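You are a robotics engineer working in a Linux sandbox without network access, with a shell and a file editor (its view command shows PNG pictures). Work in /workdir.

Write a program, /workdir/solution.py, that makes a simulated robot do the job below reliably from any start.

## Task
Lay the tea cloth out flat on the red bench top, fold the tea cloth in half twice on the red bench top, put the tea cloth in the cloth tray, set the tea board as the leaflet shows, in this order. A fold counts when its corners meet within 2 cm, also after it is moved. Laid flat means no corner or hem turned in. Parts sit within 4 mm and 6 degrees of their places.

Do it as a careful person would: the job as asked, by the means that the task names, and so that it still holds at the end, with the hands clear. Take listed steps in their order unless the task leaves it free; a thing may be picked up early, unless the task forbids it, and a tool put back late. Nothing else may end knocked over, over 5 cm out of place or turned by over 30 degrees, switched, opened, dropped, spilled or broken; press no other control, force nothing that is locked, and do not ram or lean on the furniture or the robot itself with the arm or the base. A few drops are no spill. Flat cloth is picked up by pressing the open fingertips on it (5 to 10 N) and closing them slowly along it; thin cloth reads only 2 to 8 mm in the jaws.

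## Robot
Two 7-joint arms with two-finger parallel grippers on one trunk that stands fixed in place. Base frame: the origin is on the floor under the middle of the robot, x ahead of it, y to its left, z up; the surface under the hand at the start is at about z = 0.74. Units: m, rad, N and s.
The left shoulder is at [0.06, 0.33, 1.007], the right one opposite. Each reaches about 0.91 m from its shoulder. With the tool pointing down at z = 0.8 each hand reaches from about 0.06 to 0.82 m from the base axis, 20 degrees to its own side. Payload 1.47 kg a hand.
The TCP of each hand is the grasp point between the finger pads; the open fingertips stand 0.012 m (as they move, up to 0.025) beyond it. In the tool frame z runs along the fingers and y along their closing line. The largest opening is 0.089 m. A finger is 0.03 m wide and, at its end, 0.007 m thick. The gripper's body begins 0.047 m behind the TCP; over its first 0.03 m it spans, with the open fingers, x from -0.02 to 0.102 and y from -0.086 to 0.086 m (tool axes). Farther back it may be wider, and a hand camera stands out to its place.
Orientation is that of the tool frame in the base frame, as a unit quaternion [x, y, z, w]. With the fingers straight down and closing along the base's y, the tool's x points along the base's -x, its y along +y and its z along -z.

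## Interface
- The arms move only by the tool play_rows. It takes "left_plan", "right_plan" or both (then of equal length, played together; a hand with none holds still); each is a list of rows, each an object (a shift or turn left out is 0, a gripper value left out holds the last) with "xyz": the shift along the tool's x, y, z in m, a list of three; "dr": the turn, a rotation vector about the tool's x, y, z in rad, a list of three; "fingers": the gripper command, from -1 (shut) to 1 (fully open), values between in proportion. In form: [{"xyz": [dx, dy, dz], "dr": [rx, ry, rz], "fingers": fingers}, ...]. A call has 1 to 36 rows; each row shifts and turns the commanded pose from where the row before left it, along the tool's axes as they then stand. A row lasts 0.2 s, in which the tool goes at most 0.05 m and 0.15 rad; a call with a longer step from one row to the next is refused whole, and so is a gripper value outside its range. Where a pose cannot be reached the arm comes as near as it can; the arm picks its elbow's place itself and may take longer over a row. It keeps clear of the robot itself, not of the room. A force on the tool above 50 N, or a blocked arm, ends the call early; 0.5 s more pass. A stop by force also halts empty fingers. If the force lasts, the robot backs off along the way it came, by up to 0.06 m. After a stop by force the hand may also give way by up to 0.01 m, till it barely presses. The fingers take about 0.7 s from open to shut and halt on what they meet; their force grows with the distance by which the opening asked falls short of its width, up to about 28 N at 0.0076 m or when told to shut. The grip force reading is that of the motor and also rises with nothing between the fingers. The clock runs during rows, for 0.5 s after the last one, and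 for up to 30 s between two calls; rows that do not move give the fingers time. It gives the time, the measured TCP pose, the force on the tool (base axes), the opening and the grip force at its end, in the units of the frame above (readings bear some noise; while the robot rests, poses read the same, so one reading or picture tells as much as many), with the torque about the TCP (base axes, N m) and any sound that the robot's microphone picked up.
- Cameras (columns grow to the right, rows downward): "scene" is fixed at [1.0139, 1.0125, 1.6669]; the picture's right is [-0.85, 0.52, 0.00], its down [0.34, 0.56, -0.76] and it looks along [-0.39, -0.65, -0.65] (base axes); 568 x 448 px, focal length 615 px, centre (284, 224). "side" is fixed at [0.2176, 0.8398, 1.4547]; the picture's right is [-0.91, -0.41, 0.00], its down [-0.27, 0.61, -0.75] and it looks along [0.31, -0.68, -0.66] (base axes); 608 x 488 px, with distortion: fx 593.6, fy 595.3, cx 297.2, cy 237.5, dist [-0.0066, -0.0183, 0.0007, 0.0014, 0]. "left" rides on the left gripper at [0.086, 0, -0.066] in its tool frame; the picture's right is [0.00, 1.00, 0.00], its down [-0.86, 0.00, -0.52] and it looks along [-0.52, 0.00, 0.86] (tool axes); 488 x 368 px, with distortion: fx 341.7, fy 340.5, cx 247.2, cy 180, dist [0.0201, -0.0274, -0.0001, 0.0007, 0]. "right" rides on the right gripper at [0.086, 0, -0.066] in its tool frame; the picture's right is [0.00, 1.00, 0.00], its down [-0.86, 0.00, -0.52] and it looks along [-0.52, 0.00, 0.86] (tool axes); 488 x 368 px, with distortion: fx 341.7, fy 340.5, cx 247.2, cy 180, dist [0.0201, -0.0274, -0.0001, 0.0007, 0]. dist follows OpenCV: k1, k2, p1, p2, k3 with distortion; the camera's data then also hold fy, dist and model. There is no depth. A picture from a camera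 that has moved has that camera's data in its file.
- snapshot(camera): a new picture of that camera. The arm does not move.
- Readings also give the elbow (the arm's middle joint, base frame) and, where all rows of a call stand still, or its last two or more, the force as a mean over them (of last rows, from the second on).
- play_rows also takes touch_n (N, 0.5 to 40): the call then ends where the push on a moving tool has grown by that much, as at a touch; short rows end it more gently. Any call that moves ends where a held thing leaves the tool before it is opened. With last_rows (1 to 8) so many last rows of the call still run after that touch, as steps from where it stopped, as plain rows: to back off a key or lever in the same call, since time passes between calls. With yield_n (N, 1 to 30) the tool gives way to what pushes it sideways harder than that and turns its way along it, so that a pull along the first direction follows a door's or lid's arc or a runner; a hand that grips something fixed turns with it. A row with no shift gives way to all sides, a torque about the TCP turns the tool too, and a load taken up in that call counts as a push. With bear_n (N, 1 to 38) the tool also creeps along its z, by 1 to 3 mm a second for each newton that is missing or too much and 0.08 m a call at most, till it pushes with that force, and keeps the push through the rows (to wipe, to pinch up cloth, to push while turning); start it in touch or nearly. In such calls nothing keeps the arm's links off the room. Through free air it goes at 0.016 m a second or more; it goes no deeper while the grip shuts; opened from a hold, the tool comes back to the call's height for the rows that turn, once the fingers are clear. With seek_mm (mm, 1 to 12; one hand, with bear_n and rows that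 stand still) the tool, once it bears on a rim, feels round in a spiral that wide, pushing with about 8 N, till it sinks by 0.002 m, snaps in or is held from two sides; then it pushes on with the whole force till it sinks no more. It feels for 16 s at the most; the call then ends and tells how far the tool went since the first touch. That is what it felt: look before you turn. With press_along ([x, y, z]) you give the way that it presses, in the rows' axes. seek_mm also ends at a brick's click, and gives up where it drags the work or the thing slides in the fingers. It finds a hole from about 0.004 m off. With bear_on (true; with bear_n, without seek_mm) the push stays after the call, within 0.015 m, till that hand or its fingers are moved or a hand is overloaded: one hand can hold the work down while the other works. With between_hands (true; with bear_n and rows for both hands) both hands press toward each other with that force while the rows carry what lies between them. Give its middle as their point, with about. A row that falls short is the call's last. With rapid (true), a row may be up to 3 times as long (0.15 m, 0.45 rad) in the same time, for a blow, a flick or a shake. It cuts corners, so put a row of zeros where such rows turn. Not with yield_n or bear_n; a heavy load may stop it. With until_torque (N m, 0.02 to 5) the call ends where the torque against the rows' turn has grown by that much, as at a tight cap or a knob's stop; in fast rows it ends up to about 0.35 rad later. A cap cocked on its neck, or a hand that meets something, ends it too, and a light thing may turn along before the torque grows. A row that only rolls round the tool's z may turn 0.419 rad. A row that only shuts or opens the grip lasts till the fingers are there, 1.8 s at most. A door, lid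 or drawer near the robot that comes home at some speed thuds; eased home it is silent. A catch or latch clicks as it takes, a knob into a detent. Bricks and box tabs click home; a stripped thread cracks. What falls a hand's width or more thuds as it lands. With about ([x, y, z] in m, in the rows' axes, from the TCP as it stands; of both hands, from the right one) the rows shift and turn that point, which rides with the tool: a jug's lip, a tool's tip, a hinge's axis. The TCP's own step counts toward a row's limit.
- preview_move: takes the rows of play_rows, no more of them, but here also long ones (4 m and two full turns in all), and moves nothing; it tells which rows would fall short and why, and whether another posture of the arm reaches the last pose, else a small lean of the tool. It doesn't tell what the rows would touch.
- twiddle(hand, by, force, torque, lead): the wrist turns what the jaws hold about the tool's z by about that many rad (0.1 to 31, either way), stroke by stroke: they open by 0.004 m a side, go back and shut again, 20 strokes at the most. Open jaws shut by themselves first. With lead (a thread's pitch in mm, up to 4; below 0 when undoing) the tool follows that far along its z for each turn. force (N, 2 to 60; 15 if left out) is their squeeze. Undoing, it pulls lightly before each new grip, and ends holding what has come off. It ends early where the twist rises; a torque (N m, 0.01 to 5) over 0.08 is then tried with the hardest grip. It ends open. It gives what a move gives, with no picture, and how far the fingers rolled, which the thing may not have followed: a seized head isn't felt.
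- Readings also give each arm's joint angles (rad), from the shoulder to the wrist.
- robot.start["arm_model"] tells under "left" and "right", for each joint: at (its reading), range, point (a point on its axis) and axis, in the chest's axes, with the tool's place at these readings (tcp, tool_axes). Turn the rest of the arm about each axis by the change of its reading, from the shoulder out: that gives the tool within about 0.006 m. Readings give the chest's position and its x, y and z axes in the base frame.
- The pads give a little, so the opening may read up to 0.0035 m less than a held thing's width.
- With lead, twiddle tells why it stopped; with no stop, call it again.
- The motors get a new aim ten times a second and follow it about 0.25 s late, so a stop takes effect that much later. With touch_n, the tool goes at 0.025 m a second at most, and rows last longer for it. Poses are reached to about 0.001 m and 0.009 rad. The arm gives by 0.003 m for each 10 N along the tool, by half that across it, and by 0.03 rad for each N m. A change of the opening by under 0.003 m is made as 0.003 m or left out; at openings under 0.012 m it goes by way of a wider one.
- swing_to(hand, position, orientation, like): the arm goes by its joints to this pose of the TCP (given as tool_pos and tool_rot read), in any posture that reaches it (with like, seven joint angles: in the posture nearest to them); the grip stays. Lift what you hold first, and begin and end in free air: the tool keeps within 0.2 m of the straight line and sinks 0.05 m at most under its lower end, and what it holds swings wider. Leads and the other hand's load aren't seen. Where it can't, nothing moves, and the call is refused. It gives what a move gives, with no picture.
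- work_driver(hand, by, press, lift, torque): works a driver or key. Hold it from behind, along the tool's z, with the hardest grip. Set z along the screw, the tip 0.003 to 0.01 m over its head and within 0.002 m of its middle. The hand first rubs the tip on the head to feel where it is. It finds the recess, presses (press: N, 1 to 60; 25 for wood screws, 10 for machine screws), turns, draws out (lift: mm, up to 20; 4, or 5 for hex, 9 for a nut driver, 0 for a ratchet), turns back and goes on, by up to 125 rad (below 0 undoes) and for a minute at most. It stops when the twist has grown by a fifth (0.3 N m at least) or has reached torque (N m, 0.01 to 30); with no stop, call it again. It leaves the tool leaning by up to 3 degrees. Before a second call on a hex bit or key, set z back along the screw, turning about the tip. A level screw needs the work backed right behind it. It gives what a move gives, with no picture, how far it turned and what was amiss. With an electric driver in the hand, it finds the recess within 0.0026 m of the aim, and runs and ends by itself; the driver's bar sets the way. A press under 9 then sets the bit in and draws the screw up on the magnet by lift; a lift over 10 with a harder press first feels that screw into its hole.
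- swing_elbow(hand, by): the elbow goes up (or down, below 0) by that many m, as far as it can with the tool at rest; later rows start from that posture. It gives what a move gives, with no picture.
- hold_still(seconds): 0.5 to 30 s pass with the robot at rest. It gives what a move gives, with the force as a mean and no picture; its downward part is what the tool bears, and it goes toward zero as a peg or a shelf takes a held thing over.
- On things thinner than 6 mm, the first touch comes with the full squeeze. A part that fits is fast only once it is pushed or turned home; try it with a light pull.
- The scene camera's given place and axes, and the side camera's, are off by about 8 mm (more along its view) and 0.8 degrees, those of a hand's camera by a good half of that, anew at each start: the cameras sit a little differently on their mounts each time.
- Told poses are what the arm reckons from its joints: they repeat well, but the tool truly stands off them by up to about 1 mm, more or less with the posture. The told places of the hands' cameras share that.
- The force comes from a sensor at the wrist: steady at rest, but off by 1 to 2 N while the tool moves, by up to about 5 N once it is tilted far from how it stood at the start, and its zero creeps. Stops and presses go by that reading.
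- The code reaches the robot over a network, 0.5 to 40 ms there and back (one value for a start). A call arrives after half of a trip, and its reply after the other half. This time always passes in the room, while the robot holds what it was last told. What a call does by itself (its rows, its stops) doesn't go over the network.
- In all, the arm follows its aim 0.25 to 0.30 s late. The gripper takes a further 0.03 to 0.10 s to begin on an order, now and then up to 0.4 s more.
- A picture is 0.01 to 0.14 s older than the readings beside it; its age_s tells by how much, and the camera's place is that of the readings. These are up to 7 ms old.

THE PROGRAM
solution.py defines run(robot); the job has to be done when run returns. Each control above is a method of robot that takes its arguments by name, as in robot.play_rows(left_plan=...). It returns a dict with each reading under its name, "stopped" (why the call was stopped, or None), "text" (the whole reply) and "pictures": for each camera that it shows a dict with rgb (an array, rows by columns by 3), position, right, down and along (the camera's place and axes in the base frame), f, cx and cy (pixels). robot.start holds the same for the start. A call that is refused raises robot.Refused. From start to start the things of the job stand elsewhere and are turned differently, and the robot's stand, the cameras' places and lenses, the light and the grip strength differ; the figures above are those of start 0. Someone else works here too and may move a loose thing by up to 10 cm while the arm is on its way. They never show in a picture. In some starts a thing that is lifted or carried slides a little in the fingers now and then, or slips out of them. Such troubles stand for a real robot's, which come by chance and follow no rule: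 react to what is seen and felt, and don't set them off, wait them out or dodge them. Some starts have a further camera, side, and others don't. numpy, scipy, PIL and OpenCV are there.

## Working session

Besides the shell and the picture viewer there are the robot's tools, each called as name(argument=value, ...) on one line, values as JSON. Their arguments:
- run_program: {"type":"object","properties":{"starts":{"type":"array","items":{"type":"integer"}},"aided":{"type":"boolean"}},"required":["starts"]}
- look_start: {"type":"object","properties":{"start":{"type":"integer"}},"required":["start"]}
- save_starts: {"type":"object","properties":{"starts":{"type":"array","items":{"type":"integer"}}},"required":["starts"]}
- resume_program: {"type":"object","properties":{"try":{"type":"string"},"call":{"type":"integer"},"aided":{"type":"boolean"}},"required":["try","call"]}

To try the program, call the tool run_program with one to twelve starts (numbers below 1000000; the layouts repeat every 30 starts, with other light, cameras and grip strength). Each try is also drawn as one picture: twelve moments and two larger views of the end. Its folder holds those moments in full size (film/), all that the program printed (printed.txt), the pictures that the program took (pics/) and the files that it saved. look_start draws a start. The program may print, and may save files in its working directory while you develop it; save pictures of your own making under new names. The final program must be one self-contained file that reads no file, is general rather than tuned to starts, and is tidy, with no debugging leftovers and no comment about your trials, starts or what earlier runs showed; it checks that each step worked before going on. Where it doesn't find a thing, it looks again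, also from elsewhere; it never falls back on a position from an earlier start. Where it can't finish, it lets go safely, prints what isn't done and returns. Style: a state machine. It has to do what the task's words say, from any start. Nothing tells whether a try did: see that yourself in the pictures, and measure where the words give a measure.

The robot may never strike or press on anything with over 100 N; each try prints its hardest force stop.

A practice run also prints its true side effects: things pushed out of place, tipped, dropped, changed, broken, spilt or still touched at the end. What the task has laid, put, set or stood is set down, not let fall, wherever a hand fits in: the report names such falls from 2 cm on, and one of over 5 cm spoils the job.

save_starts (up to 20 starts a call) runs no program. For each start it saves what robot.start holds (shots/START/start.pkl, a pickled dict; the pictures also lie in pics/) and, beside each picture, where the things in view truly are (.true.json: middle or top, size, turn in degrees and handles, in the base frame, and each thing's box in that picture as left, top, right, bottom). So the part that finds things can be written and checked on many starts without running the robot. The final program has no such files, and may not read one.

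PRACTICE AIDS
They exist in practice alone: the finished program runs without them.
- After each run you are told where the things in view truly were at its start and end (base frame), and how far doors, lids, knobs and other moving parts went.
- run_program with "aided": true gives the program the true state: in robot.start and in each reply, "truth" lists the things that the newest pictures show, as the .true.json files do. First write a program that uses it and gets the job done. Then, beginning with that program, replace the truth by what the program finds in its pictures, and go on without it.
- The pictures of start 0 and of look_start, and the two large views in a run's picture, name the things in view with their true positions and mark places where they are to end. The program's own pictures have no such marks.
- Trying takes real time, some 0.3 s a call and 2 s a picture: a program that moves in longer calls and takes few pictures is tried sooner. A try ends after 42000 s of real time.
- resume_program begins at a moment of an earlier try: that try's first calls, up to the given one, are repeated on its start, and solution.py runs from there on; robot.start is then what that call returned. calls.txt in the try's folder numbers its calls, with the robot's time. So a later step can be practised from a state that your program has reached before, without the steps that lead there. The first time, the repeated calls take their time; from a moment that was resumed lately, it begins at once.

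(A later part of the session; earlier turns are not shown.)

```bash
cd /workdir; sed -n 1,450p dev/m_cloth.py
```

```text
CLOTH_SIDE = 0.295
CHECK = 0.0297
FIRST_STRIPES = np.array([0.003, 0.025])  # how far from a hem the first stripe of the check may lie
SHUT_TIP = tip_length(0.003)
PLEAT, SMALL_PLEAT = 0.055, 0.044
HEM_INSET = 0.014
BLUNT = 0.0105
TOW_RANGE = 0.085
SIDE_OPENING = 0.06
FLAP_IN_JAWS = np.array([0.73, 0.56, -0.0163])  # how far the hem lands beyond the jaws, by the cloth that is missing outside them and that shows in them
FLAP_TRACK = (  # in the second fold: how far the hand still has to go, its shift to the first fold, its height and its lean
    (0.18, 0, 0.05, 0.4), (0.13, 0, 0.05, 0.2), (0.06, 0, 0.042, 0.1), (0.015, 0.0015, 0.028, -0.1), (0, 0.0025, 0.018, -0.45))


def tips_at(hand, xy, height, yaw, lean=(0, 0)):
    """The pose with the shut fingertips at a height over a place of the bench."""
    return pose_at(hand, above(xy, height), yaw, lean, beyond=SHUT_TIP)


def splay(hand, way):
    """The lean about a line along which both hands work that keeps each arm on its own side."""
    return -0.25 * SIDE[hand] * way[0] * across(way)


def level_lean(hand, xy, yaw, lean):
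    """A lean together with what a far place needs, made about the closing line so that both fingertips stay level."""
    outward = tips_at(hand, xy, 0, yaw, lean)[4:] - lean
    return heading(yaw) * np.clip(heading(yaw) @ lean + outward @ outward / (outward @ heading(yaw) + 1e-9), -0.6, 0.6)


def outline_of(mask, grid):
    """The edge of a region, anticlockwise, as points 2 mm apart."""
    found = cv2.findContours(mask.astype(np.uint8), cv2.RETR_EXTERNAL, cv2.CHAIN_APPROX_NONE)[0]
    edge = max(found, key=len)[:, 0, ::-1].astype(float)
    edge = grid.low + grid.cell * ndimage.gaussian_filter1d(edge, 1.5, axis=0, mode="wrap")
    edge = np.vstack([edge, edge[:1]])
    run = np.r_[0, np.cumsum(norm(np.diff(edge, axis=0)))]
    even = np.arange(0, run[-1], 0.002)
    edge = np.c_[np.interp(even, run, edge[:, 0]), np.interp(even, run, edge[:, 1])]
    return edge if cv2.contourArea(edge.astype(np.float32), True) > 0 else edge[::-1]


def fit_line(points):
    way = np.linalg.svd(points - points.mean(0), full_matrices=False)[2][0]
    return points.mean(0), way * np.sign(way @ (points[-1] - points[0]) + 1e-12)


def crossing(first, second):
    (p, e), (q, f) = first, second
    return p + e * np.linalg.solve(np.c_[e, -f], q - p)[0]


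Hem = namedtuple("Hem", "way length")
Corner = namedtuple("Corner", "at hems skew index")
Lay = namedtuple("Lay", "grips pleat trail bearing")  # the pinches at a hem, which way along x the cloth is to trail, and which of its sides
Tuck = namedtuple("Tuck", "at outward depth")  # the middle of an edge that is turned under, the way that it faces, and how far it goes under


def bend_of(edge, span):
    """How far an outline turns at each point, over so many points to either side."""
    return np.angle(((np.roll(edge, -span, 0) - edge) @ [1, 1j]) / ((edge - np.roll(edge, span, 0)) @ [1, 1j]))


def peaks_of(bend, least):
    return np.flatnonzero((bend == ndimage.maximum_filter1d(bend, 15, mode="wrap")) & (bend > least))


def corners_of(edge):
    """The corners of an outline, with the straight edges that leave them."""
    corners = []
    for i in peaks_of(bend_of(edge, 9), 0.84):
        lines, hems = [], []
        for way in (1, -1):
            points = edge[(i + way * np.arange(160)) % len(edge)]
            count = 10
            while count < 159:
                sag = (points[3:count + 1] - points[3]) @ across(unit(points[count + 1] - points[3]))
                if abs(sag).max() > 0.003 + 0.00005 * count:
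                    break
                count += 1
            lines.append(fit_line(points[3:min(count, 36)]))
            hems.append(Hem(lines[-1][1], count * 0.002))
        angle = np.arccos(np.clip(hems[0].way @ hems[1].way, -1, 1))
        if 0.5 < angle < 2.3:
            tip = crossing(*lines)
            corners.append(Corner(tip if norm(tip - edge[i]) < 0.008 else edge[i], hems, abs(angle - PI / 2), i))
    return corners


def quad_of(edge):
    """The four corners that the straight sides of a roughly rectangular outline make."""
    box = cv2.boxPoints(cv2.minAreaRect((edge * 1000).astype(np.float32))) / 1000
    lines = []
    for p, q in zip(box, np.roll(box, -1, 0)):
        along, off = (edge - p) @ unit(q - p) / norm(q - p), abs((edge - p) @ across(unit(q - p)))
        points = edge[(along > 0.1) & (along < 0.9) & (off < 0.03)]
        lines.append(fit_line(points if len(points) >= 10 else np.array([p, q])))
    return np.array([crossing(lines[i - 1], lines[i]) for i in range(4)])


def cloth_cells(view, grid, level):
    """The cells that show cloth at a level. Above that of the bench it lies in the tray, whose wood is nearer to its tint."""
    image, shown = view.plan(grid, BENCH_Z + level, view.tints())
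    mask = shown & (image[..., 0] > (0.345 if level > 0.01 else 0.3)) & (image[..., 1] > -0.17) & (image[..., 2] > -0.9)
    return ndimage.binary_opening(ndimage.binary_closing(mask, iterations=2))


def inward_of(edge, span):
    """The way into a region at each point of its outline."""
    ways = np.roll(edge, -span, 0) - np.roll(edge, span, 0)
    return ways[:, ::-1] * [-1, 1] / norm(ways)[:, None]


def beat_along(edge, light, grid):
    """For each point of an outline, how well the check repeats along it: well at a hem, badly at a fold on the bias."""
    rows = grid.sample(light, edge[:, None] + np.arange(0.004, 0.021, 0.004)[:, None] * inward_of(edge, 5)[:, None])
    rows -= ndimage.gaussian_filter1d(rows, 7, axis=0, mode="wrap")
    wave = rows.mean(1) * np.exp(2j * PI * 0.002 * np.arange(len(edge)) / CHECK)
    real, imaginary, power = ndimage.gaussian_filter1d([wave.real, wave.imag, (rows ** 2).mean(1)], 10, mode="wrap")
    return 2 * (real ** 2 + imaginary ** 2) / (power + 1e-9)


def stripes_from(edge, light, grid):
    """For each point of an outline, the strength and phase of the stripes that run beside it, as a complex number."""
    depths = np.arange(0.003, 0.003 + CHECK, 0.001)
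    rows = grid.sample(light, edge[:, None] + depths[:, None] * inward_of(edge, 9)[:, None])
    rows = rows.mean(1, keepdims=True) - rows
    return (rows * np.exp(2j * PI * depths / CHECK)).mean(1) / (rows.std(1) + 1e-9)


def weave_of(points, light):
    """The bearing of the check's stripes, within a quarter turn."""
    bearings = np.radians(np.arange(180))
    waves = np.exp(2j * PI / CHECK * points @ [np.cos(bearings), np.sin(bearings)])
    return bearings[abs((light - light.mean()) @ waves).reshape(2, -1).sum(0).argmax()]


class Sight:
    """The cloth as it lies in a picture."""

    def __init__(self, view, grid, allowed, level):
        image, shown = view.plan(grid, BENCH_Z + level)
        mask = largest(ndimage.binary_fill_holes(cloth_cells(view, grid, level) & allowed))
        self.area = mask.sum() * grid.cell ** 2
        if self.area < 0.004:
            raise Trouble("the cloth is not in view")
        self.edge = outline_of(mask, grid)
        light = np.log(image[..., 0] + np.float32(10))
        self.beat, self.stripes = beat_along(self.edge, light, grid), stripes_from(self.edge, light, grid)
        self.centre = grid.points()[mask].mean(0)
        self.weave = weave_of(grid.points()[mask][::3], light[mask][::3])
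        depth = ndimage.distance_transform_edt(mask)
        self.core = grid.points()[depth > 0.8 * depth.max()]
        self.inner = grid.points()[depth > min(0.028 / grid.cell, 0.8 * depth.max())]
        room = ndimage.distance_transform_edt(shown & allowed) * grid.cell
        self.corners = [c for c in corners_of(self.edge) if grid.sample(room, c.at) > 0.004]
        self.quad = quad_of(self.edge)
        self.sides = norm(self.quad - np.roll(self.quad, 1, 0))
        self.middles = (self.quad + np.roll(self.quad, 1, 0)) / 2
        self.tips, self.cuts = map(np.array, zip(*[self.corner_near(i) for i in range(4)]))

    def corner_near(self, i):
        """Where the hems at a corner of the quad meet, and how far short of that the cloth ends."""
        corner = self.quad[i]
        out = unit(unit(corner - self.quad[i - 1]) + unit(corner - self.quad[i - 3]))
        at = np.argmax(self.edge @ out)
        lines = [fit_line(self.edge[(at + way * np.arange(14, 34)) % len(self.edge)]) for way in (1, -1)]
        if abs(lines[0][1] @ lines[1][1]) > 0.6:
            return corner, max((corner - self.edge[at]) @ out, 0.02)
        tip = crossing(*lines)
        return tip, max((tip - self.edge[at]) @ out, (corner - self.edge[at]) @ out - 0.003)

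    def dent(self):
        """How far the outline falls back from the quad, away from its corners."""
        inward = np.array([(self.edge - p) @ across(unit(q - p)) for p, q in zip(self.quad, np.roll(self.quad, -1, 0))])
        return abs(inward).min(0)[norm(self.edge[:, None] - self.quad).min(1) > 0.02].max()

    def open_share(self):
        return self.area / CLOTH_SIDE ** 2

    def blunt_towards(self, way):
        """How much more is missing at the corners on the side that a way points to than at the others."""
        return np.sign((self.quad - self.centre) @ way) @ np.clip(self.cuts - 0.007, 0, 0.03)

    def hem_fit(self, way):
        """How well the stripes fit a hem on the side that a way points to."""
        side = ((self.edge - self.centre) @ way > 0) & (abs((self.edge - self.centre) @ across(way)) < 0.09)
        return (self.stripes[side].mean() * np.exp(-2j * PI * FIRST_STRIPES / CHECK)).real.max()

    def short_towards(self, way):
        """How short the cloth is along a way, weighted by how likely it is turned under on that side."""
        doubt = np.clip(0.7 + 4 * (self.hem_fit(-way) - self.hem_fit(way)), -0.5, 1.3)
        return doubt * np.clip(CLOTH_SIDE - 0.012 - np.ptp(self.edge @ way), 0, 0.03)

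    def corner_gap(self, bearing):
        """How far apart the corners of the folded cloth show in its outline, if its first fold faces about this way."""
        ways = self.middles - np.roll(self.middles, 2, 0)
        way = unit(ways[np.argmax(ways @ heading(bearing))])
        tips = [self.edge[np.argmax(self.edge @ (left * across(way) - back * way))] for left, back in ((1, 0.3), (0.3, 1))]
        return norm(tips[0] - tips[1])

    def is_flat(self):
        return self.open_share() > 0.97 and self.sides.min() > 0.285 and self.cuts.max() < BLUNT and self.dent() < 0.008

    def is_stack(self):
        return 0.12 < self.sides.min() and self.sides.max() < 0.175 and self.dent() < 0.02

    def is_folded(self, bearing):
        return self.is_stack() and self.sides.max() < 0.158 and np.ptp(self.sides) < 0.025 and self.dent() < 0.01 and self.corner_gap(bearing) < 0.0205

    def stretches(self):
        """Stretches of the outline that may be hems, as their likelihood and indices, the likeliest first."""
        edge, count = self.edge, len(self.edge)
        bend = bend_of(edge, 12).clip(0, 1.5)
        total = np.r_[0, np.cumsum(np.tile(self.beat - 0.22, 3))] * 0.002
        first, steps = np.mgrid[:count, 60:152]
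        last = (first + steps) % count
        scores = total[first + steps] - total[first] + norm(edge[last] - edge[first]) - 0.002 * steps + 0.02 * (bend[first] + bend[last])
        while scores.max() > 0.06:
            best = np.unravel_index(scores.argmax(), scores.shape)
            yield scores[best], (first[best] + np.arange(steps[best] + 1)) % count
            scores[abs((first + steps / 2 - first[best] - steps[best] / 2 + count / 2) % count - count / 2) < 70] = 0

    def span_and_sag(self, path):
        """How far apart the ends of a stretch are, and how far its points lie inward of the line between them."""
        points = self.edge[path] - self.edge[path[0]]
        return norm(points[-1]), points @ across(unit(points[-1]))

    def tucks(self, tried):
        """The edges at which the cloth is narrower than it should be, the worst first, and those last that face ways already tried."""
        hull = cv2.approxPolyDP(cv2.convexHull((1000 * self.edge).astype(np.float32)), 3.5, True)[:, 0] / 1000
        options = []
        for start, end in zip(hull, np.roll(hull, -1, 0)):
            outward = across(unit(end - start)) * np.sign(across(end - start) @ (start - self.centre))
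            depth = CLOTH_SIDE * abs(turned(outward, -self.weave)).sum() - np.ptp(self.edge @ outward)
            if depth > 0.008 and norm(end - start) > 0.014:
                doubt = np.clip(1 + 3 * (self.hem_fit(-outward) - self.hem_fit(outward)), 0.5, 1.5) if norm(end - start) > 0.15 else 1
                repeats = sum(outward @ way > 0.85 for way in tried)
                options.append((min(depth, norm(end - start) / 2) * doubt / (1 + 3 * repeats), Tuck((start + end) / 2, outward, depth)))
        dbg(log, "tucks", [(round(1000 * w), round(angle_of(t.outward), 1), round(1000 * t.depth)) for w, t in options])
        return [tuck for _, tuck in sorted(options, key=lambda option: -option[0])]

    def whole_hems(self):
        """The hems that lie nearly straight, anticlockwise: each end's place and the way along the hem from there."""
        hems = []
        for score, path in self.stretches():
            span, sag = self.span_and_sag(path)
            if score > 0.085 and span > 0.235 and abs(sag).max() < 0.033:
                lines = [(self.edge[own[0]], *fit_line(self.edge[own[5:38]])) for own in (path, path[::-1])]
                hems.append([(middle + way * (way @ (end - middle)), way) for end, middle, way in lines])
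        return hems

    def straight_sides(self):
        """The same for the sides of the quad, as far as the outline keeps to them."""
        hems = []
        for start, end in zip(self.quad, np.roll(self.quad, -1, 0)):
            way = unit(end - start) * np.sign(across(end - start) @ (self.centre - start))
            runs = (self.edge[abs((self.edge - start) @ across(way)) < 0.009] - start) @ way
            if len(runs) and np.ptp(runs) > 0.21:
                ends = [self.edge[np.argmin(norm(self.edge - start - run * way))] for run in (runs.min() + 0.02, runs.max() - 0.02)]
                hems.append([(ends[0] - 0.02 * way, way), (ends[1] + 0.02 * way, -way)])
        return hems

    def slack_hems(self):
        """Pairs of spots on the cloth that a slack hem may join, the likelier ones first. One spot is at the sharper end,
        the other well short of the rounder end, where the cloth may be rolled under."""
        count, bend, options = len(self.edge), bend_of(self.edge, 9), []
        spots = self.edge + 0.018 * inward_of(self.edge, 9)
        for first, last in permutations(peaks_of(bend, 0.75), 2):
            path = (first + np.arange((last - first) % count + 1)) % count
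            span, sag = self.span_and_sag(path)
            if 70 < len(path) < 165 and span > 0.11:
                detour = 0.002 * len(path) - span + sag.min()
                score = 0.002 * self.beat[path].sum() - 3 * detour + 0.08 * bend[path].min() + 0.04 * (bend[first] + bend[last])
                options.append((score, spots[path[[0, -28] if bend[first] > bend[last] else [-1, 27]]]))
        return [pair for _, pair in sorted(options, key=lambda option: -option[0])]


def lay_track(length, drag):
    """How far a hand still has to go, and its height, as it lays down what hangs from it."""
    arc = [(1.0, 1.0, 1.0), (0.66, 0.79, 0.5), (0.24, 0.39, 0.3), (0.06, 0.16, 0.2)]
    return ([(length + drag + 0.025, length + 0.025)]
            + [(length * far + drag * share, length * high) for far, high, share in arc] + [(0, 0.01)])


def scrape_track(far):
    """The same for a cloth whose end is let down over an edge so far away, and then drawn back across it."""
    return [(far - run, high) for run, high in ((-0.025, 0.31), (-0.025, 0.235), (0.07, 0.185), (0.17, 0.09), (0.215, 0.04), (far - 0.01, 0.03), (far, 0.01))]


class Cloth:
    """Looks at the cloth, pinches it and lets it go."""

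    def __init__(self, arms, bench):
        self.arms, self.bench = arms, bench
        self.inward, self.missed = {}, False

    def look(self, hand, at, distance=0.5, level=0.002, within=None):
        grid = Grid(at - 0.3, at + 0.3, 0.0015)
        self.arms.move({hand: view_pose(above(at - [0.06 * distance, 0], 0), distance, PI, hand=hand)}, width=OPEN)
        view = self.arms.view(hand)
        sight = Sight(view, grid, within.distance(grid.points()) < 0.04 if within else self.bench.open_cells(grid), level)
        dbg(show_sight, self, view, sight, grid)
        return sight

    def retire(self, hands):
        self.arms.shift(hands, [0, 0, 0.1])
        self.arms.park(hands)

    def lift_off(self, hands):
        """Takes hands off the cloth, slowly at first, and opens them in case it has caught between the fingers."""
        arms = self.arms
        taut = len(hands) > 1 and (arms.last["stopped"] or min(norm(arms.pull(hand)) for hand in hands) > 14)
        if taut:
            arms.nudge({hand: [0.0004 * arms.pull(hand)] * 2 for hand in hands})
        arms.nudge({hand: [np.array([0, 0, z]) for z in (0.0007,) * 5 + (0.01, 0.015)] for hand in hands})
        arms.grip(hands, 0.06)
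        if taut:
            self.unhook()
        self.retire(hands)

    def unhook(self):
        """Points the hands at each other and parts them, so that a cloth that was taut between them slips off the fingertips."""
        arms = self.arms
        dbg(log, "UNHOOK")
        line = unit((arms.tip("left") - arms.tip("right"))[:2])
        arms.move({hand: [tips_at(hand, arms.tip(hand)[:2] + SIDE[hand] * far * line, 0.13, arms.pose(hand)[3], -SIDE[hand] * lean * line * [0.3, 1])
                          for far, lean in ((0, 0.3), (0.01, 0.9), (0.07, 0.9), (0.07, 0.3))] for hand in HANDS}, step=0.015, rapid=False)

    def holds(self, hand):
        return 0.0006 < self.arms.width(hand) < 0.012

    def let_go(self):
        """Lays down whatever hangs from the hands, and takes them away."""
        arms, zone = self.arms, self.bench.zone
        holders = [hand for hand in HANDS if self.holds(hand) and arms.tip(hand)[2] > BENCH_Z + 0.04]
        away = [hand for hand in HANDS if hand not in holders and norm(arms.pose(hand)[:3] - arms.rest[hand][:3]) > 0.03]
        for hand in away:
            arms.grip([hand], np.clip(arms.width(hand) + 0.02, 0.05, OPEN))
        for hand in sorted(away, key=lambda hand: -arms.pose(hand)[0]):
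            arms.shift([hand], [0, 0, max(BENCH_Z + 0.16 - arms.pose(hand)[2], 0)], step=0.02, rapid=False)
            arms.park([hand])
        if holders:
            arms.move({hand: [tips_at(hand, zone + [far, SIDE[hand] * 0.1], high, arms.pose(hand)[3])
                              for far, high in ((0.05, 0.3), (0.02, 0.15), (-0.1, 0.03))] for hand in holders}, step=0.03, rapid=False)
            arms.grip(holders, 0.05)
            arms.shift(holders, [0, 0, 0.05], step=0.02, rapid=False)
            self.retire(holders)

    def grip_yaw(self, hand, place, way, turn=None):
        """The yaw for jaws that close along a way; with a turn, they are to lay out the cloth afterwards."""
        ends = [] if turn is None else [self.bench.zone + [x, SIDE[hand] * 0.15] for x in (-0.15, 0.15)]
        changes = np.array([0] + [turn + easy_yaw(hand, place) - easy_yaw(hand, end) for end in ends])

        def cost(yaw):
            strain = abs(twist(hand, place, yaw) + changes).max()
            facing = heading(yaw + (turn or 0))
            distances, heights = self.bench.surroundings(place - 0.09 * heading(yaw))
            return (max(strain, 2.2) + 10 * max(strain - 2.8, 0) + max(facing[1] * SIDE[hand], 0) + 0.05 * facing[0]
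                    + 100 * max(0.045 - distances[heights > 0.07].min(), 0))
        return min((angle_of(way) + PI / 2, angle_of(way) - PI / 2), key=cost)

    def strain(self, places, yaws, splayed=False):
        """How hard it is for both hands to work at these places at once."""
        gap = min(arm_gap({hand: tips_at(hand, places[hand], z, yaws[hand], splayed * splay(hand, across(heading(yaws[hand])))) for hand in HANDS})
                  for z in (0, 0.12))
        return 10 * sum(max(reach(hand, places[hand]) - 0.66, 0) for hand in HANDS) + 100 * max(-0.003 - gap, 0)

    def pinch(self, grips, width, lead=1.0, lift=0.025, splayed=False):
        """Gathers a pleat. Each hand's grip is the place of its outer finger, the way to its inner
        finger and its yaw; with a lead of 1 the inner finger stays put, with 0 both move alike."""
        arms = self.arms
        ways = {}
        for hand, (place, inward, yaw) in grips.items():
            middle = place + inward * (width / 2 + 0.0035)
            lean = level_lean(hand, middle, yaw, splayed * splay(hand, inward))
            ways[hand] = [pose_at(hand, above(middle, z), yaw, lean, tip_length(width)) for z in (0.12, 0.035)]
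        arms.cross(ways, width=width)
        for hand in grips:
            arms.shift([hand], [0, 0, BENCH_Z - 0.008 - arms.tip(hand)[2]], step=0.005, touch_n=3)
        self.inward.update({hand: rotation(arms.pose(hand)).T @ np.r_[grips[hand][1], 0] for hand in grips})
        self.slide_jaws(grips, np.r_[np.arange(width, 0.0125, -0.006), 0], lead, 9)
        arms.shift(grips, [0, 0, lift], step=0.0125, rapid=False)
        dbg(st, arms, "held", grips)
        if not all(self.holds(hand) for hand in grips):
            self.unpinch(grips, width, lead)
            raise Trouble("the pinch holds no cloth")

    def slide_jaws(self, hands, widths, lead, force):
        plans = {hand: [{}, {}] + [{"fingers": finger_command(new), "xyz": (self.inward[hand] * lead * (old - new) / 2).tolist()}
                                   for old, new in zip(widths, widths[1:])] + [{}] for hand in hands}
        self.arms.play(plans, bear_n=force)

    def unpinch(self, hands, width=PLEAT, lead=1.0, floor=0.002):
        """Presses the pleats down and draws them out again."""
        arms = self.arms
        arms.move({hand: arms.pose(hand) + [0, 0, BENCH_Z + floor - arms.tip(hand)[2], 0, 0, 0] for hand in hands}, step=0.01)
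        self.slide_jaws(hands, np.r_[0.003, np.arange(0.012, width + 0.008, 0.006)], lead, 6)
        arms.shift(hands, [0, 0, 0.04], step=0.02, rapid=False)

    def slip_off(self, hand, width, *then):
        """Opens a hand a little and draws it back along its fingers."""
        arms = self.arms
        arms.grip([hand], width)
        pose = arms.pose(hand)
        arms.move({hand: [pose - np.r_[0.033 * rotation(pose)[:, 2], 0, 0, 0], *then]}, step=0.02)


class Spreader(Cloth):
    """Gets the cloth to lie flat."""

    def take_up(self, sight, bearing):
        """Takes the cloth by the top of a heap, or else by a pleat of its upper layer on one side, and lifts it. Returns the hand."""
        arms = self.arms
        top, place = (points[np.argmax(points @ heading(bearing))] for points in (sight.core, sight.inner))
        hand = "left" if reach("left", place) < max(reach("right", place), 0.62) else "right"
        way = across(unit(place - SHOULDER[hand][:2]))
        yaw = self.grip_yaw(hand, place, way)
        if sight.open_share() < 0.6 and sight.dent() > 0.02:
            arms.move({hand: [tips_at(hand, top, z, yaw) for z in (0.13, 0.075)]}, width=0.04)
            arms.move({hand: tips_at(hand, top, 0.02, yaw)}, step=0.005, touch_n=2)
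            arms.grip([hand], 0)
            dbg(st, arms, "ridge", [hand])
            if not self.holds(hand):
                arms.grip([hand], 0.06)
        if not self.holds(hand):
            self.pinch({hand: (place - 0.025 * way, way, yaw)}, 0.043, 0)
            if sight.is_stack() and arms.width(hand) > 0.0036:
                self.unpinch([hand], 0.043, 0)
                self.pinch({hand: (place - 0.0215 * way, way, yaw)}, 0.036, 0)
        arms.move({hand: tips_at(hand, arms.tip(hand), 0.42, yaw)}, step=0.03)
        return hand

    def put_down(self, hand, place, spread):
        """Lets down what hangs from a hand, drawing it out by so much to either side of a place."""
        spots = [(place + [0, SIDE[hand] * spread * share], high) for share, high in ((-0.7, 0.42), (-0.7, 0.32), (0.2, 0.15), (1, 0.03))]
        self.arms.move({hand: [tips_at(hand, spot, high, easy_yaw(hand, place)) for spot, high in spots]}, step=0.03)
        self.arms.grip([hand], 0.05)
        self.lift_off([hand])

    def stretch(self, most):
        arms = self.arms
        apart = arms.tip("left") - arms.tip("right")
        arms.move({hand: arms.pose(hand) + np.r_[SIDE[hand] * unit(apart) * (most - norm(apart)) / 2, 0, 0, 0] for hand in HANDS},
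                  step=0.005, touch_n=1.5)
        dbg(log, "stretch", norm(apart), norm(arms.tip("left") - arms.tip("right")))
        return norm(arms.tip("left") - arms.tip("right"))

    def lay_pair(self, trail):
        """Lifts the hem that both hands hold, squares it to the robot and lays it down, trailing to +x or -x.
```

```bash
cd /workdir; sed -n 451,876p dev/m_cloth.py
```

```text
        Trailing to -x, the bench's edge scrapes out what is turned under."""
        arms, zone = self.arms, self.bench.zone
        apart = (arms.tip("left") - arms.tip("right"))[:2]
        middle = (arms.tip("left") + arms.tip("right"))[:2] / 2
        turn, most = wrap(PI / 2 - angle_of(apart)), norm(apart) + 0.03
        yaws = {hand: arms.pose(hand)[3] for hand in HANDS}

        def both(centre, high, span, done, lean):
            line, homeward = heading(angle_of(apart) + done * turn), np.interp(centre[0], [0.15, 0.33], [0.8, 0]) * (high > 0.15)
            return {hand: tips_at(hand, centre + SIDE[hand] * line * span / 2, high, yaws[hand] + done * turn,
                                  splay(hand, line) - SIDE[hand] * lean * line - [homeward, 0]) for hand in HANDS}

        def follow(stages, step):
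            arms.move({hand: [stage[hand] for stage in stages] for hand in HANDS}, step=step)

        def crowding(end):
            places = [end + [0, SIDE[hand] * (most + 0.06) / 2] for hand in HANDS]
            return max(0.025 - self.bench.surroundings(places)[0].min(), 0)

        x = max(zone[0] - trail * (CLOTH_SIDE / 2 - HEM_INSET), 0.28)
        end = min((np.array([x, zone[1] + shift]) for shift in (0, 0.02, -0.02, 0.04, -0.04, 0.06, -0.06)), key=crowding)
        room = self.bench.far - 0.03 - end[0] if trail > 0 else end[0] - 0.2
        track = lay_track(0.285, np.clip(room - 0.31, 0.01, 0.05))
        if trail < 0 and end[0] - self.bench.near < 0.42:
            track = scrape_track(end[0] - self.bench.near)
        start, top = end + [trail * track[0][0], 0], track[0][1] + 0.02
        span = min(norm(apart) - 0.005, 0.29)
        lifted = middle + 0.6 * (zone - middle)
        follow([both(middle, 0.08, span, 0, 0.1), both(lifted, top, span, 0, 0.2)]
               + [both(lifted + done * (start - lifted), top, span, done, 0.2) for done in (0.25, 0.5, 0.75, 1)], 0.035)
        span = self.stretch(most) - 0.004
        follow([both(end + [trail * far, 0], high, span, 1, 0.2 * min(high / 0.1, 1)) for far, high in track[:-1]]
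               + [both(end, 0.028, span, 1, 0), both(end, 0.006, span - 0.03, 1, 0)], 0.03)

    def drag(self, ways, width):
        """Presses each hand on the cloth at the first of its poses, and takes it through the others."""
        arms = self.arms
        arms.cross({hand: [way[0] + [0, 0, z, 0, 0, 0] for z in (0.14, 0.05)] for hand, way in ways.items()}, width=width)
        for hand in ways:
            arms.shift([hand], [0, 0, -0.063], step=0.005, touch_n=3)
        dbg(st, arms, "pressed", list(ways))
        if max(arms.tip(hand)[2] for hand in ways) > BENCH_Z + 0.025:
            raise Trouble("something hard lies under the cloth")
        arms.move({hand: way + np.array([0, 0, arms.pose(hand)[2] - way[0][2], 0, 0, 0]) for hand, way in ways.items()}, step=0.015, bear_n=5)
        dbg(st, arms, "drawn", list(ways))
        self.lift_off(list(ways))

    def slide_way(self, sight, points, way, most):
        """The poses, by hand, for sliding the cloth by the foremost of some points as far as there is room, and how far that is."""
        offsets = points - sight.centre
        place = points[np.argmax(offsets @ way - 0.7 * abs(offsets @ across(way)))]
        runs = np.linspace(0, max(most, 0), int(abs(most) / 0.02) + 2)
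        outlines = sight.edge[::8] + runs[:, None, None] * way
        room = np.minimum(self.bench.surroundings(outlines)[0].min(-1), self.bench.inset(outlines))
        free = (room > np.minimum(room[0] - 0.002, 0.008)).all(1)
        options = []
        for hand, turn in product(HANDS, (0, 0.8, -0.8, 1.5, -1.5)):
            places = place + runs[:, None] * way
            poses = np.array([tips_at(hand, at, 0.003, easy_yaw(hand, places.mean(0)) + turn) for at in places])
            gaps = self.bench.gaps(poses, 0.03)
            count = max(np.argmin(np.r_[free & (gaps > 0.007) & (abs(reach(hand, places) - 0.505) < 0.225), False]), 1)
            options.append((runs[count - 1] + min(gaps[:count].min(), 0.02) - 0.05 * abs(reach(hand, places).mean() - 0.47) - 0.003 * abs(turn),
                            {hand: poses[:count]}, runs[count - 1]))
        return max(options, key=lambda option: option[0])[1:]

    def slide_heap(self, sight, place):
        """Slides the cloth as it lies to a place. Returns whether the way was free."""
        by = place - sight.centre
        ways, run = self.slide_way(sight, sight.core, unit(by), norm(by))
        dbg(log, "slide", by, run)
        if run > 0.03:
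            self.drag(ways, 0.03)
        return run > 0.03

    def shift_heap(self, sight):
        """Slides the cloth off a part or away from what stands by it, or else lifts it away."""
        bench, covered = self.bench, self.bench.covered()
        goal, most = (3 * sight.centre - 2 * covered[0].at, 0.09) if covered else (bench.zone, 0.16)
        options = [(way, *self.slide_way(sight, sight.core, way, most)) for way in FAN[::2]]
        _, ways, run = max(options, key=lambda option: 2 * option[2] - norm(sight.centre + option[2] * option[0] - goal))
        dbg(log, "shift", run)
        if run > 0.07:
            self.drag(ways, 0.03)
            return
        places = bench.zone + np.mgrid[-0.1:0.11:0.02, -0.2:0.21:0.02].reshape(2, -1).T
        room = np.min([bench.surroundings(places)[0].min(-1), bench.inset(places), norm(places - sight.centre)], axis=0)
        self.put_down(self.take_up(sight, 0), places[np.argmax(room)], 0)

    def tow(self, sight, tried):
        """Slides the cloth away from a blunt corner or a short side, so that what is turned under rolls out.
        It favours ways that were not tried lately, and returns the one it took, or None."""
        middle = sight.quad.mean(0)
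        blunt = np.clip((sight.cuts - 0.006) / 0.012, 0, 1.5)
        short = np.clip((CLOTH_SIDE - norm(sight.middles - np.roll(sight.middles, 2, 0))) / 0.02, 0, 1.5)
        options = []
        for start, need in zip([*sight.quad, *sight.middles], [*blunt, *(short + 0.4 * (blunt + np.roll(blunt, 1)))]):
            way, off = unit(middle - start), sight.centre - self.bench.zone
            ways, run = self.slide_way(sight, sight.inner, way, np.sqrt(max(TOW_RANGE ** 2 - (off @ across(way)) ** 2, 0)) - off @ way)
            if run > 0.05:
                options.append(((need + 0.4) * min(run, 0.11) / (1 + 3 * sum(max(way @ old - 0.5, 0) * 2 for old in tried)), way, ways, run))
        if not options:
            return None
        _, way, ways, run = max(options, key=lambda option: option[0])
        dbg(log, "tow", way, run, list(ways), "blunt", blunt, "short", short)
        self.drag(ways, 0.03)
        return way

    def pair_ways(self, tracks):
        """The cost and each hand's poses for pressing on the cloth along its track, turning with the line between the hands."""
        def way(hand, offset):
            poses = []
            for at, line in zip(tracks[hand], tracks[OTHER[hand]] - tracks[hand]):
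                yaw, lean = angle_of(line) + offset, np.interp(norm(line), [0.1, 0.14, 0.17, 0.26], [0.45, 0.3, 0.3, 0.01]) * unit(line)
                lean = tips_at(hand, at, 0, yaw, lean + 0.6 * splay(hand, unit(line)))[4:]
                poses.append(tips_at(hand, at + 0.027 * lean, 0.003, yaw, lean))
            twists = np.unwrap([twist(hand, pose, pose[3]) for pose in poses])
            return (0.3 * abs(offset) + 10 * max(abs(twists).max() - 2.6, 0) + 5 * max(norm(poses[0][4:]) - 0.5, 0)
                    + 1000 * max(0.012 - self.bench.gaps(poses, 0.014).min(), 0)), np.array(poses)

        options = []
        for pair in product(*[sorted((way(hand, offset) for offset in np.linspace(-2, 2, 9)), key=lambda option: option[0])[:4] for hand in HANDS]):
            costs, ways = zip(*pair)
            gap = min(arm_gap(dict(zip(HANDS, poses))) for poses in zip(*ways))
            options.append((sum(costs) + 300 * max(-gap, 0), dict(zip(HANDS, ways))))
        return min(options, key=lambda option: option[0])

    def draw_ways(self, leader, corner, spot, body):
        """The cost and the poses for drawing a hem straight and square to the robot, with one hand at its corner.
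        The other follows at a spot of the hem as far as there is room, so that what is rolled under behind it comes out."""
        bench, outward = self.bench, np.array([0, SIDE[leader]])
        turn = wrap(angle_of(outward) - angle_of(corner - spot))
        front = across(outward) * np.sign(across(corner - spot) @ (spot - body))
        wanted = spot + 0.07 * outward + front * max((corner - spot) @ front, -0.015)
        shares = np.linspace(0, 1, 7)
        spans = np.maximum(np.interp(shares, [0, 0.4, 1], [0, 0.19, 0.22]), norm(corner - spot))
        ends = bench.zone + np.mgrid[-0.11:0.12:0.02, -0.2:0.21:0.02].reshape(2, -1).T
        ahead = ends + (spans[-1] + 0.03) * outward
        free = (bench.surroundings(ahead)[0].min(1) > 0.04) & (bench.inset(ahead) > 0) & ((ahead - bench.zone) @ outward < 0.29)
        track = np.linspace(spot, ends[np.argmin(norm((ends - wanted) * [0.7, 1]) + ~free)], len(shares))
        lines = [span * turned(unit(corner - spot), share * turn) for share, span in zip(shares, spans)]
        cost, ways = self.pair_ways({OTHER[leader]: track, leader: track + lines})
        return cost + 0.5 * abs(turn) + (front[0] < 0), ways

    def scrape_ways(self, sight, tuck, leader, inset):
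        """The cost and the poses for sliding a tuck out over the bench's edge and back, and how far that leaves the cloth turned.
        An edge of no depth is only turned to the front. The inset brings the hand at the far side nearer, where room is short."""
        bench, side = self.bench, SIDE[leader]
        depth = min(np.clip(tuck.depth, 0.02, 0.07), np.ptp(sight.edge @ tuck.outward) - 0.21)
        offsets = sight.inner - sight.centre
        front = offsets[np.argmin(norm(sight.inner - tuck.at + (depth + 0.032) * tuck.outward))]
        aside = side * across(tuck.outward)
        back = offsets[np.argmin(offsets @ tuck.outward + 0.5 * abs(offsets @ aside - max(front @ aside, 0) - 0.03))]
        back = back + inset * unit(front - back)
        turn = side * PI / 2 + wrap(side * PI / 2 - angle_of(tuck.outward))
        square = turn - wrap(4 * (sight.weave + turn - 0.4 * side)) / 4 - 0.4 * side
        stages = np.linspace(np.r_[sight.centre, 0], np.r_[bench.zone, turn], int(abs(turn) / 0.3) + 2)
        if tuck.depth:
            out, home = [bench.near + 0.017 - turned(front, turn)[0], bench.zone[1], turn], bench.zone + [0.02 + depth / 2, 0]
            stages = np.vstack([stages, out, np.linspace(np.r_[home, turn], np.r_[home, square], 4)])
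        cost, ways = self.pair_ways({hand: np.array([stage[:2] + turned(offset, stage[2]) for stage in stages])
                                     for hand, offset in ((leader, front), (OTHER[leader], back))})
        return cost + 0.5 * abs(turn) + 30 * inset, ways, stages[-1, 2]

    def scrape(self, sight, tried):
        """Lets the bench's edge open what is turned under, or first turns it within reach. Returns the ways tried, as they face afterwards."""
        worst = sight.tucks(tried)[0]
        aside = across(worst.outward) * np.sign(worst.outward[1])
        for tuck in (worst, Tuck(sight.centre + aside * 0.15, aside, 0), Tuck(sight.centre - aside * 0.15, -aside, 0)):
            cost, ways, turn = min((self.scrape_ways(sight, tuck, *how) for how in product(HANDS, (0, 0.035, 0.07))), key=lambda option: option[0])
            dbg(log, "scrape %.1f depth %.3f cost %.2f turn %.2f" % (angle_of(tuck.outward), tuck.depth, cost, turn))
            if cost < 6:
                self.drag(ways, 0.014)
                return [turned(way, turn) for way in tried + [tuck.outward] * (tuck is worst)]
        return tried + [worst.outward]

    def draw_hem(self, sight, skip):
        """Presses on both ends of a hem and draws it straight, skipping so many of the likelier ones. Returns whether it had room."""
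        pairs = sight.slack_hems()[:4]
        pairs = dbg(pick_pairs, self, sight, pairs, skip)
        for pair in pairs[skip:] + pairs[:skip]:
            cost, ways = min((self.draw_ways(leader, *pair, sight.centre) for leader in HANDS), key=lambda option: option[0])
            dbg(log, "draw cost %.2f" % cost)
            if cost < 5:
                self.drag(ways, 0.014)
                return True
        return False

    def lay_by(self, hem, trail):
        """How hard it is to pinch both ends of a hem and to square it to the robot, so that the cloth trails along x; and how."""
        ends = dict(zip(HANDS, hem[::trail]))
        apart = ends["left"][0] - ends["right"][0]
        turn, pleat = wrap(PI / 2 - angle_of(apart)), PLEAT if norm(apart) > 0.268 else SMALL_PLEAT
        grips = {}
        for hand, (at, way) in ends.items():
            place = at + 0.007 * way + trail * SIDE[hand] * HEM_INSET * across(way)
            grips[hand] = place, way, self.grip_yaw(hand, place, way, turn)
        strain = self.strain({hand: place + pleat * way for hand, (place, way, _) in grips.items()}, {hand: grips[hand][2] for hand in HANDS}, True)
        return 0.5 * abs(turn) + strain + 9 * (abs(turn) > 2.2), Lay(grips, pleat, trail, angle_of(across(hem[0][1])))

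    def hem_grips(self, sight, trails=(1, -1), trailed=()):
        """The ways to lay the cloth anew by a hem that both hands can take. On a cloth that is nearly flat,
        those come first that let its faults trail over the bench's edge, and sides that have not trailed yet."""
        found, sides = [], sight.straight_sides() if sight.open_share() > 0.75 else []
        for hem in sides or sight.whole_hems():
            inward, options = across(hem[0][1]), []
            for trail in trails:
                cost, lay = self.lay_by(hem, trail)
                if cost < 2.5 and sides:
                    tries = sum(heading(old.bearing) @ inward > 0.7 and old.trail <= trail for old in trailed)
                    fault = sight.blunt_towards(inward) + min(sight.short_towards(inward), not tries)
                    options.append((cost + 2 * (trail > 0) + 2 * tries - 300 * fault, lay))
                elif cost < 2.5:
                    options.append((cost + 3 * len(found), lay))
            if options:
                found.append(min(options, key=lambda option: option[0]))
        dbg(log, "hems", [(round(c, 1), round(l.bearing, 1), l.trail) for c, l in found])
        return [lay for _, lay in sorted(found, key=lambda option: option[0])]

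    def lay_anew(self, lay):
        """Takes the cloth by both ends of a hem and lays it out again. After a miss it gathers wide pleats."""
        pleat, self.missed = PLEAT if self.missed else lay.pleat, True
        self.pinch(lay.grips, pleat, splayed=True)
        self.missed = False
        self.lay_pair(lay.trail)
        self.unpinch(HANDS, pleat)
        self.retire(HANDS)

    def pull_apart(self, tips, cuts):
        """Holds the cloth down near the blunter of two opposite corners and draws out the other one."""
        arms = self.arms
        insets = 0.035 + np.minimum(2 * np.maximum(cuts - 0.005, 0), 0.12)
        insets[np.argmin(cuts)] += 0.008
        options = []
        for order in ((0, 1), (1, 0)):
            ends = dict(zip(HANDS, order))
            outward = {hand: unit(tips[end] - tips[1 - end]) for hand, end in ends.items()}
            places = {hand: tips[end] - insets[end] * outward[hand] for hand, end in ends.items()}
            yaws = {hand: self.grip_yaw(hand, places[hand], outward[hand]) for hand in HANDS}
            options.append((self.strain(places, yaws) - outward["left"][1], ends, outward, places, yaws))
        cost, ends, outward, places, yaws = min(options, key=lambda option: option[0])
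        if cost > 1.5:
            return
        arms.cross({hand: [tips_at(hand, places[hand], z, yaws[hand]) for z in (0.1, 0.025)] for hand in HANDS}, width=0)
        for hand in HANDS:
            arms.shift([hand], [0, 0, -0.033], step=0.005, touch_n=2)
        drawer = next(hand for hand in HANDS if ends[hand] == np.argmin(cuts))
        pull = np.clip(0.426 - norm(tips[0] - tips[1]), 0.007, 0.06)
        count = int(pull / 0.006) + 1
        arms.nudge({hand: [np.zeros(3)] + [np.r_[outward[hand] * pull / count * (hand == drawer), 0]] * count for hand in HANDS}, bear_n=4)
        dbg(st, arms, "pulled %.3f" % pull)
        self.lift_off(HANDS)

    def smooth(self, sight):
        """Draws out both diagonals, the one with the blunter corner last."""
        for i in sorted((0, 1), key=lambda i: sight.cuts[i::2].max()):
            self.pull_apart(sight.tips[i::2], sight.cuts[i::2])


class Strip:
    """The once-folded cloth. Places on it are given from its right loose corner: along the hems, and back to the fold."""

    def __init__(self, corners):
        self.corners, self.along = corners, unit(corners[1] - corners[0])
        self.back = -across(self.along)

    def at(self, a, b):
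        return self.corners[0] + a * self.along + b * self.back

    def holding(self, a, b, high, lean):
        """The pose in which the right hand keeps the short side square, with its fingers leaning along the hems."""
        slanted = rotation(np.r_[0, 0, 0, angle_of(-self.back), -0.33 * self.back])
        return tips_at("right", self.at(a, b), high, *attitude(Rot.from_rotvec(np.r_[lean * self.back, 0]).as_matrix() @ slanted))


class Folder(Cloth):
    """Folds the flat cloth and puts it away."""

    def fold_first(self, sight):
        """Lifts the middle line at both hems and lays the halves down together, keeping hold of it.
        Returns where the loose corners should lie."""
        arms = self.arms
        ends = {hand: sight.middles[np.argmax(SIDE[hand] * sight.middles[:, 1])] for hand in HANDS}
        line = unit(ends["left"] - ends["right"])
        ends = {hand: ends[hand] - SIDE[hand] * 0.012 * line for hand in HANDS}
        way, todo = across(line), HANDS
        for aside in (0, 0.003, -0.003):
            self.pinch({hand: (ends[hand] + way * (aside - 0.0235), way, angle_of(-SIDE[hand] * line)) for hand in todo}, 0.04, 0, 0.01)
            todo = [hand for hand in todo if arms.width(hand) > 0.005]
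            if not todo:
                break
            self.unpinch(todo, 0.04, 0)
        else:
            raise Trouble("the middle line does not come up cleanly")
        half = np.array([0, norm(ends["left"] - ends["right"]) / 2])
        track = lay_track(0.137, np.clip(self.bench.fold[0] - 0.41, 0.03, 0.06))
        ways = {}
        for hand in HANDS:
            lay = [tips_at(hand, self.bench.fold + SIDE[hand] * half - [far, 0], max(high, 0.02), -SIDE[hand] * PI / 2,
                           [-0.8 * (1 - (high - 0.01) / track[0][1]), 0]) for far, high in track]
            ways[hand] = [tips_at(hand, arms.tip(hand), 0.19, arms.pose(hand)[3]), lay[0] + [0, 0, 0.03, 0, 0, 0], *lay]
        arms.move({hand: way[:3] for hand, way in ways.items()}, step=0.03)
        arms.wait(0.5)
        arms.move({hand: way[3:] for hand, way in ways.items()}, step=0.02)
        return self.bench.fold + np.array([[-0.129, -CLOTH_SIDE / 2], [-0.129, CLOTH_SIDE / 2]])

    def loose_corners(self, expected):
        """The loose corners at the right and the left end of the once-folded cloth."""
        corners = self.look("left", expected.mean(0) + [0.04, 0], 0.42).corners
        found = np.array([min([corner.at for corner in corners] + [place + 1], key=lambda at: norm(at - place)) for place in expected])
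        dbg(log, "loose", found, "off", (found - expected) * 1000)
        if norm(found - expected).max() > 0.04:
            raise Trouble("the first fold is not clean")
        return found

    def take_side(self, corners):
        """The left hand raises the fold, so that the right can take the short side by its faces."""
        arms = self.arms
        self.slip_off("left", 0.016, tips_at("left", arms.tip("left") + [0.02, 0, 0], 0.12, -PI / 2))
        strip = Strip(self.loose_corners(corners))
        along, back, at = strip.along, strip.back, strip.at

        def ridge(a, b, high, lean=0.4):
            return tips_at("left", at(a, b), high, angle_of(-along), -0.5 * along - lean * back)

        def side(a, high=0.026):
            return pose_at("right", above(at(a, 0.077), high), angle_of(-back) + 1.2, 1.1 * along, tip_length(SIDE_OPENING))

        arms.move({"left": ridge(0.117, 0.135, 0.14)}, width=0.045)
        arms.move({"right": tips_at("right", at(0.024, 0.107), 0.06, angle_of(along), -0.5 * back), "left": ridge(0.117, 0.135, 0.1)}, step=0.02)
        arms.move({"left": ridge(0.085, 0.11, 0.025)}, step=0.015)
        arms.grip(["left"], 0)
        dbg(st, arms, "ridge", ["left"])
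        if not self.holds("left"):
            raise Trouble("the fold was missed")
        self.slip_off("right", 0.016, tips_at("right", at(-0.05, 0.13), 0.13, angle_of(along) + 0.3, 0.3 * along - 0.2 * back), side(-0.04, 0.1))
        arms.move({"left": ridge(0.091, 0.09, 0.068)}, step=0.015)
        for depth in (0.036, 0.045):
            arms.move({"right": side(-0.035, 0.04)}, width=SIDE_OPENING)
            dbg(side_shot, arms, "right", "raised")
            arms.move({"right": [side(-0.015), side(depth)]}, step=0.01)
            dbg(side_shot, arms, "right", "in")
            arms.grip(["right"], 0)
            dbg(st, arms, "side", ["right"])
            dbg(side_shot, arms, "right", "shut")
            if 0.0018 < arms.width("right") < 0.005:
                break
            arms.grip(["right"], SIDE_OPENING)
            arms.move({"right": side(-0.015)}, step=0.01, rapid=False)
        else:
            raise Trouble("the short side was not taken whole")
        arms.move({"right": strip.holding(depth - 0.005, 0.055, 0.026, 0.7), "left": ridge(0.077, 0.122, 0.018, 0.6)}, step=0.01)
        self.slip_off("left", 0.02, ridge(0.177, 0.14, 0.15, 0))
        arms.shift(["right"], np.r_[-0.015 * along, 0], step=0.01)
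        return strip.corners

    def fold_second(self, corners):
        """Turns over the short side that the right hand holds. Returns the middle of the folded cloth."""
        arms, strip = self.arms, Strip(self.loose_corners(corners))
        chord, length = strip.back @ (arms.tip("right")[:2] - strip.corners[0]), norm(strip.corners[1] - strip.corners[0])
        outside = norm(arms.tip("right")[:2] - strip.at(length, chord))
        dbg(log, "chord %.3f tip to far end %.3f length %.3f" % (chord, outside, length))
        dbg(side_shot, arms, "right", "flat")
        arms.park(["left"])
        end = length - FLAP_IN_JAWS @ [CLOTH_SIDE - outside, length - outside, 1]
        dbg(log, "flap end %.4f" % end)
        arms.move({"right": [strip.holding(end - to_go, chord + b, high, lean) for to_go, b, high, lean in FLAP_TRACK]}, step=0.02)
        dbg(scene_spread, arms, "held")
        self.slip_off("right", 0.02, tips_at("right", strip.at(end + 0.04, chord + 0.02), 0.11, angle_of(-strip.back)))
        self.retire(["right"])
        return strip.at(0.75 * length, CLOTH_SIDE / 4)

    def check(self, at, bearing, tray=None):
        """Looks whether the cloth lies cleanly folded, in doubt twice. Returns the verdict and the sight."""
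        for distance in (0.35, 0.3):
            sight = self.look("left", at, distance, 0.013 if tray else 0.008, tray)
            dbg(log, "notch %.3f" % sight.corner_gap(bearing))
            if sight.is_folded(bearing) and not (tray and tray.distance(sight.edge).max() > 0.008):
                return True, sight
        return False, sight

    def pat_corners(self, sight):
        """Brushes the loose corners outward and presses them down."""
        arms = self.arms
        corner = sight.quad[np.argmax(sight.quad @ [-1, 1])]
        inward = unit(sight.centre - corner)
        yaw = self.grip_yaw("left", corner, inward)
        arms.move({"left": [tips_at("left", corner + far * inward, high, yaw) for far, high in ((0.055, 0.1), (0.055, 0.018), (0.018, 0.016))]}, width=0)
        arms.shift(["left"], [0, 0, -0.02], step=0.004, touch_n=3)
        arms.nudge({"left": [np.zeros(3)] * 10}, bear_n=6)
        self.lift_off(["left"])

    def squeeze_edge(self, edge, way, yaw):
        """Takes all layers at an edge, with one finger on them and the other on the bench. Returns how far in it holds."""
        arms = self.arms
        for depth in (0.043, 0.05, 0.038):
            width = depth + 0.008
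            middle = edge + way * (depth - width / 2)
            arms.move({"left": [pose_at("left", above(middle, z), yaw, 0.1 * way, tip_length(width)) for z in (0.08, 0.035)]}, width=width)
            arms.shift(["left"], [0, 0, BENCH_Z - 0.008 - arms.tip("left")[2]], step=0.005, touch_n=3)
            self.inward["left"] = rotation(arms.pose("left")).T @ np.r_[way, 0]
            self.slide_jaws(["left"], np.r_[np.arange(width, 0.0125, -0.004), 0], 1, 7)
            dbg(st, arms, "shut", ["left"])
            arms.shift(["left"], [0, 0, 0.015], step=0.0075)
            dbg(st, arms, "edge", ["left"])
            if 0.0028 < arms.width("left") < 0.011:
                return depth
            self.unpinch(["left"], width, 1, 0.004)
        raise Trouble("the grip does not hold all layers")

    def stow(self, edge, places, yaws):
        """Takes the folded cloth by the edge of its first fold and draws it over the bench and the tray's rim."""
        arms = self.arms
        ways = np.c_[np.cos(yaws), np.sin(yaws)]
        arms.move({"left": tips_at("left", edge, 0.14, yaws[0] + PI / 2)})
        depth = self.squeeze_edge(edge, -ways[0], yaws[0] + PI / 2)
        spots = places + ((arms.tip("left")[:2] - places[0]) @ ways[0]) * ways
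        to_go = np.r_[np.cumsum(norm(np.diff(spots, axis=0))[::-1])[::-1], 0]
        heights = np.interp(to_go, [0, 0.03, 0.08, 0.2, 0.28], [0.016, 0.04, 0.06, 0.06, 0.02])
        leans = np.interp(heights, [0.016, 0.06], [-0.1, 0.6])[:, None] * ways
        poses = [tips_at("left", *stage) for stage in zip(spots, heights, yaws + PI / 2, leans)]
        dbg(log, "stow q", np.array(arms.last["left_joint angles"][:3]))
        try:
            arms.move({"left": poses[1:]}, step=0.02)
        finally:
            dbg(log, "in tray q", np.array(arms.last["left_joint angles"][:3]))
            self.unpinch(["left"], depth + 0.004, 1, 0.009)
```

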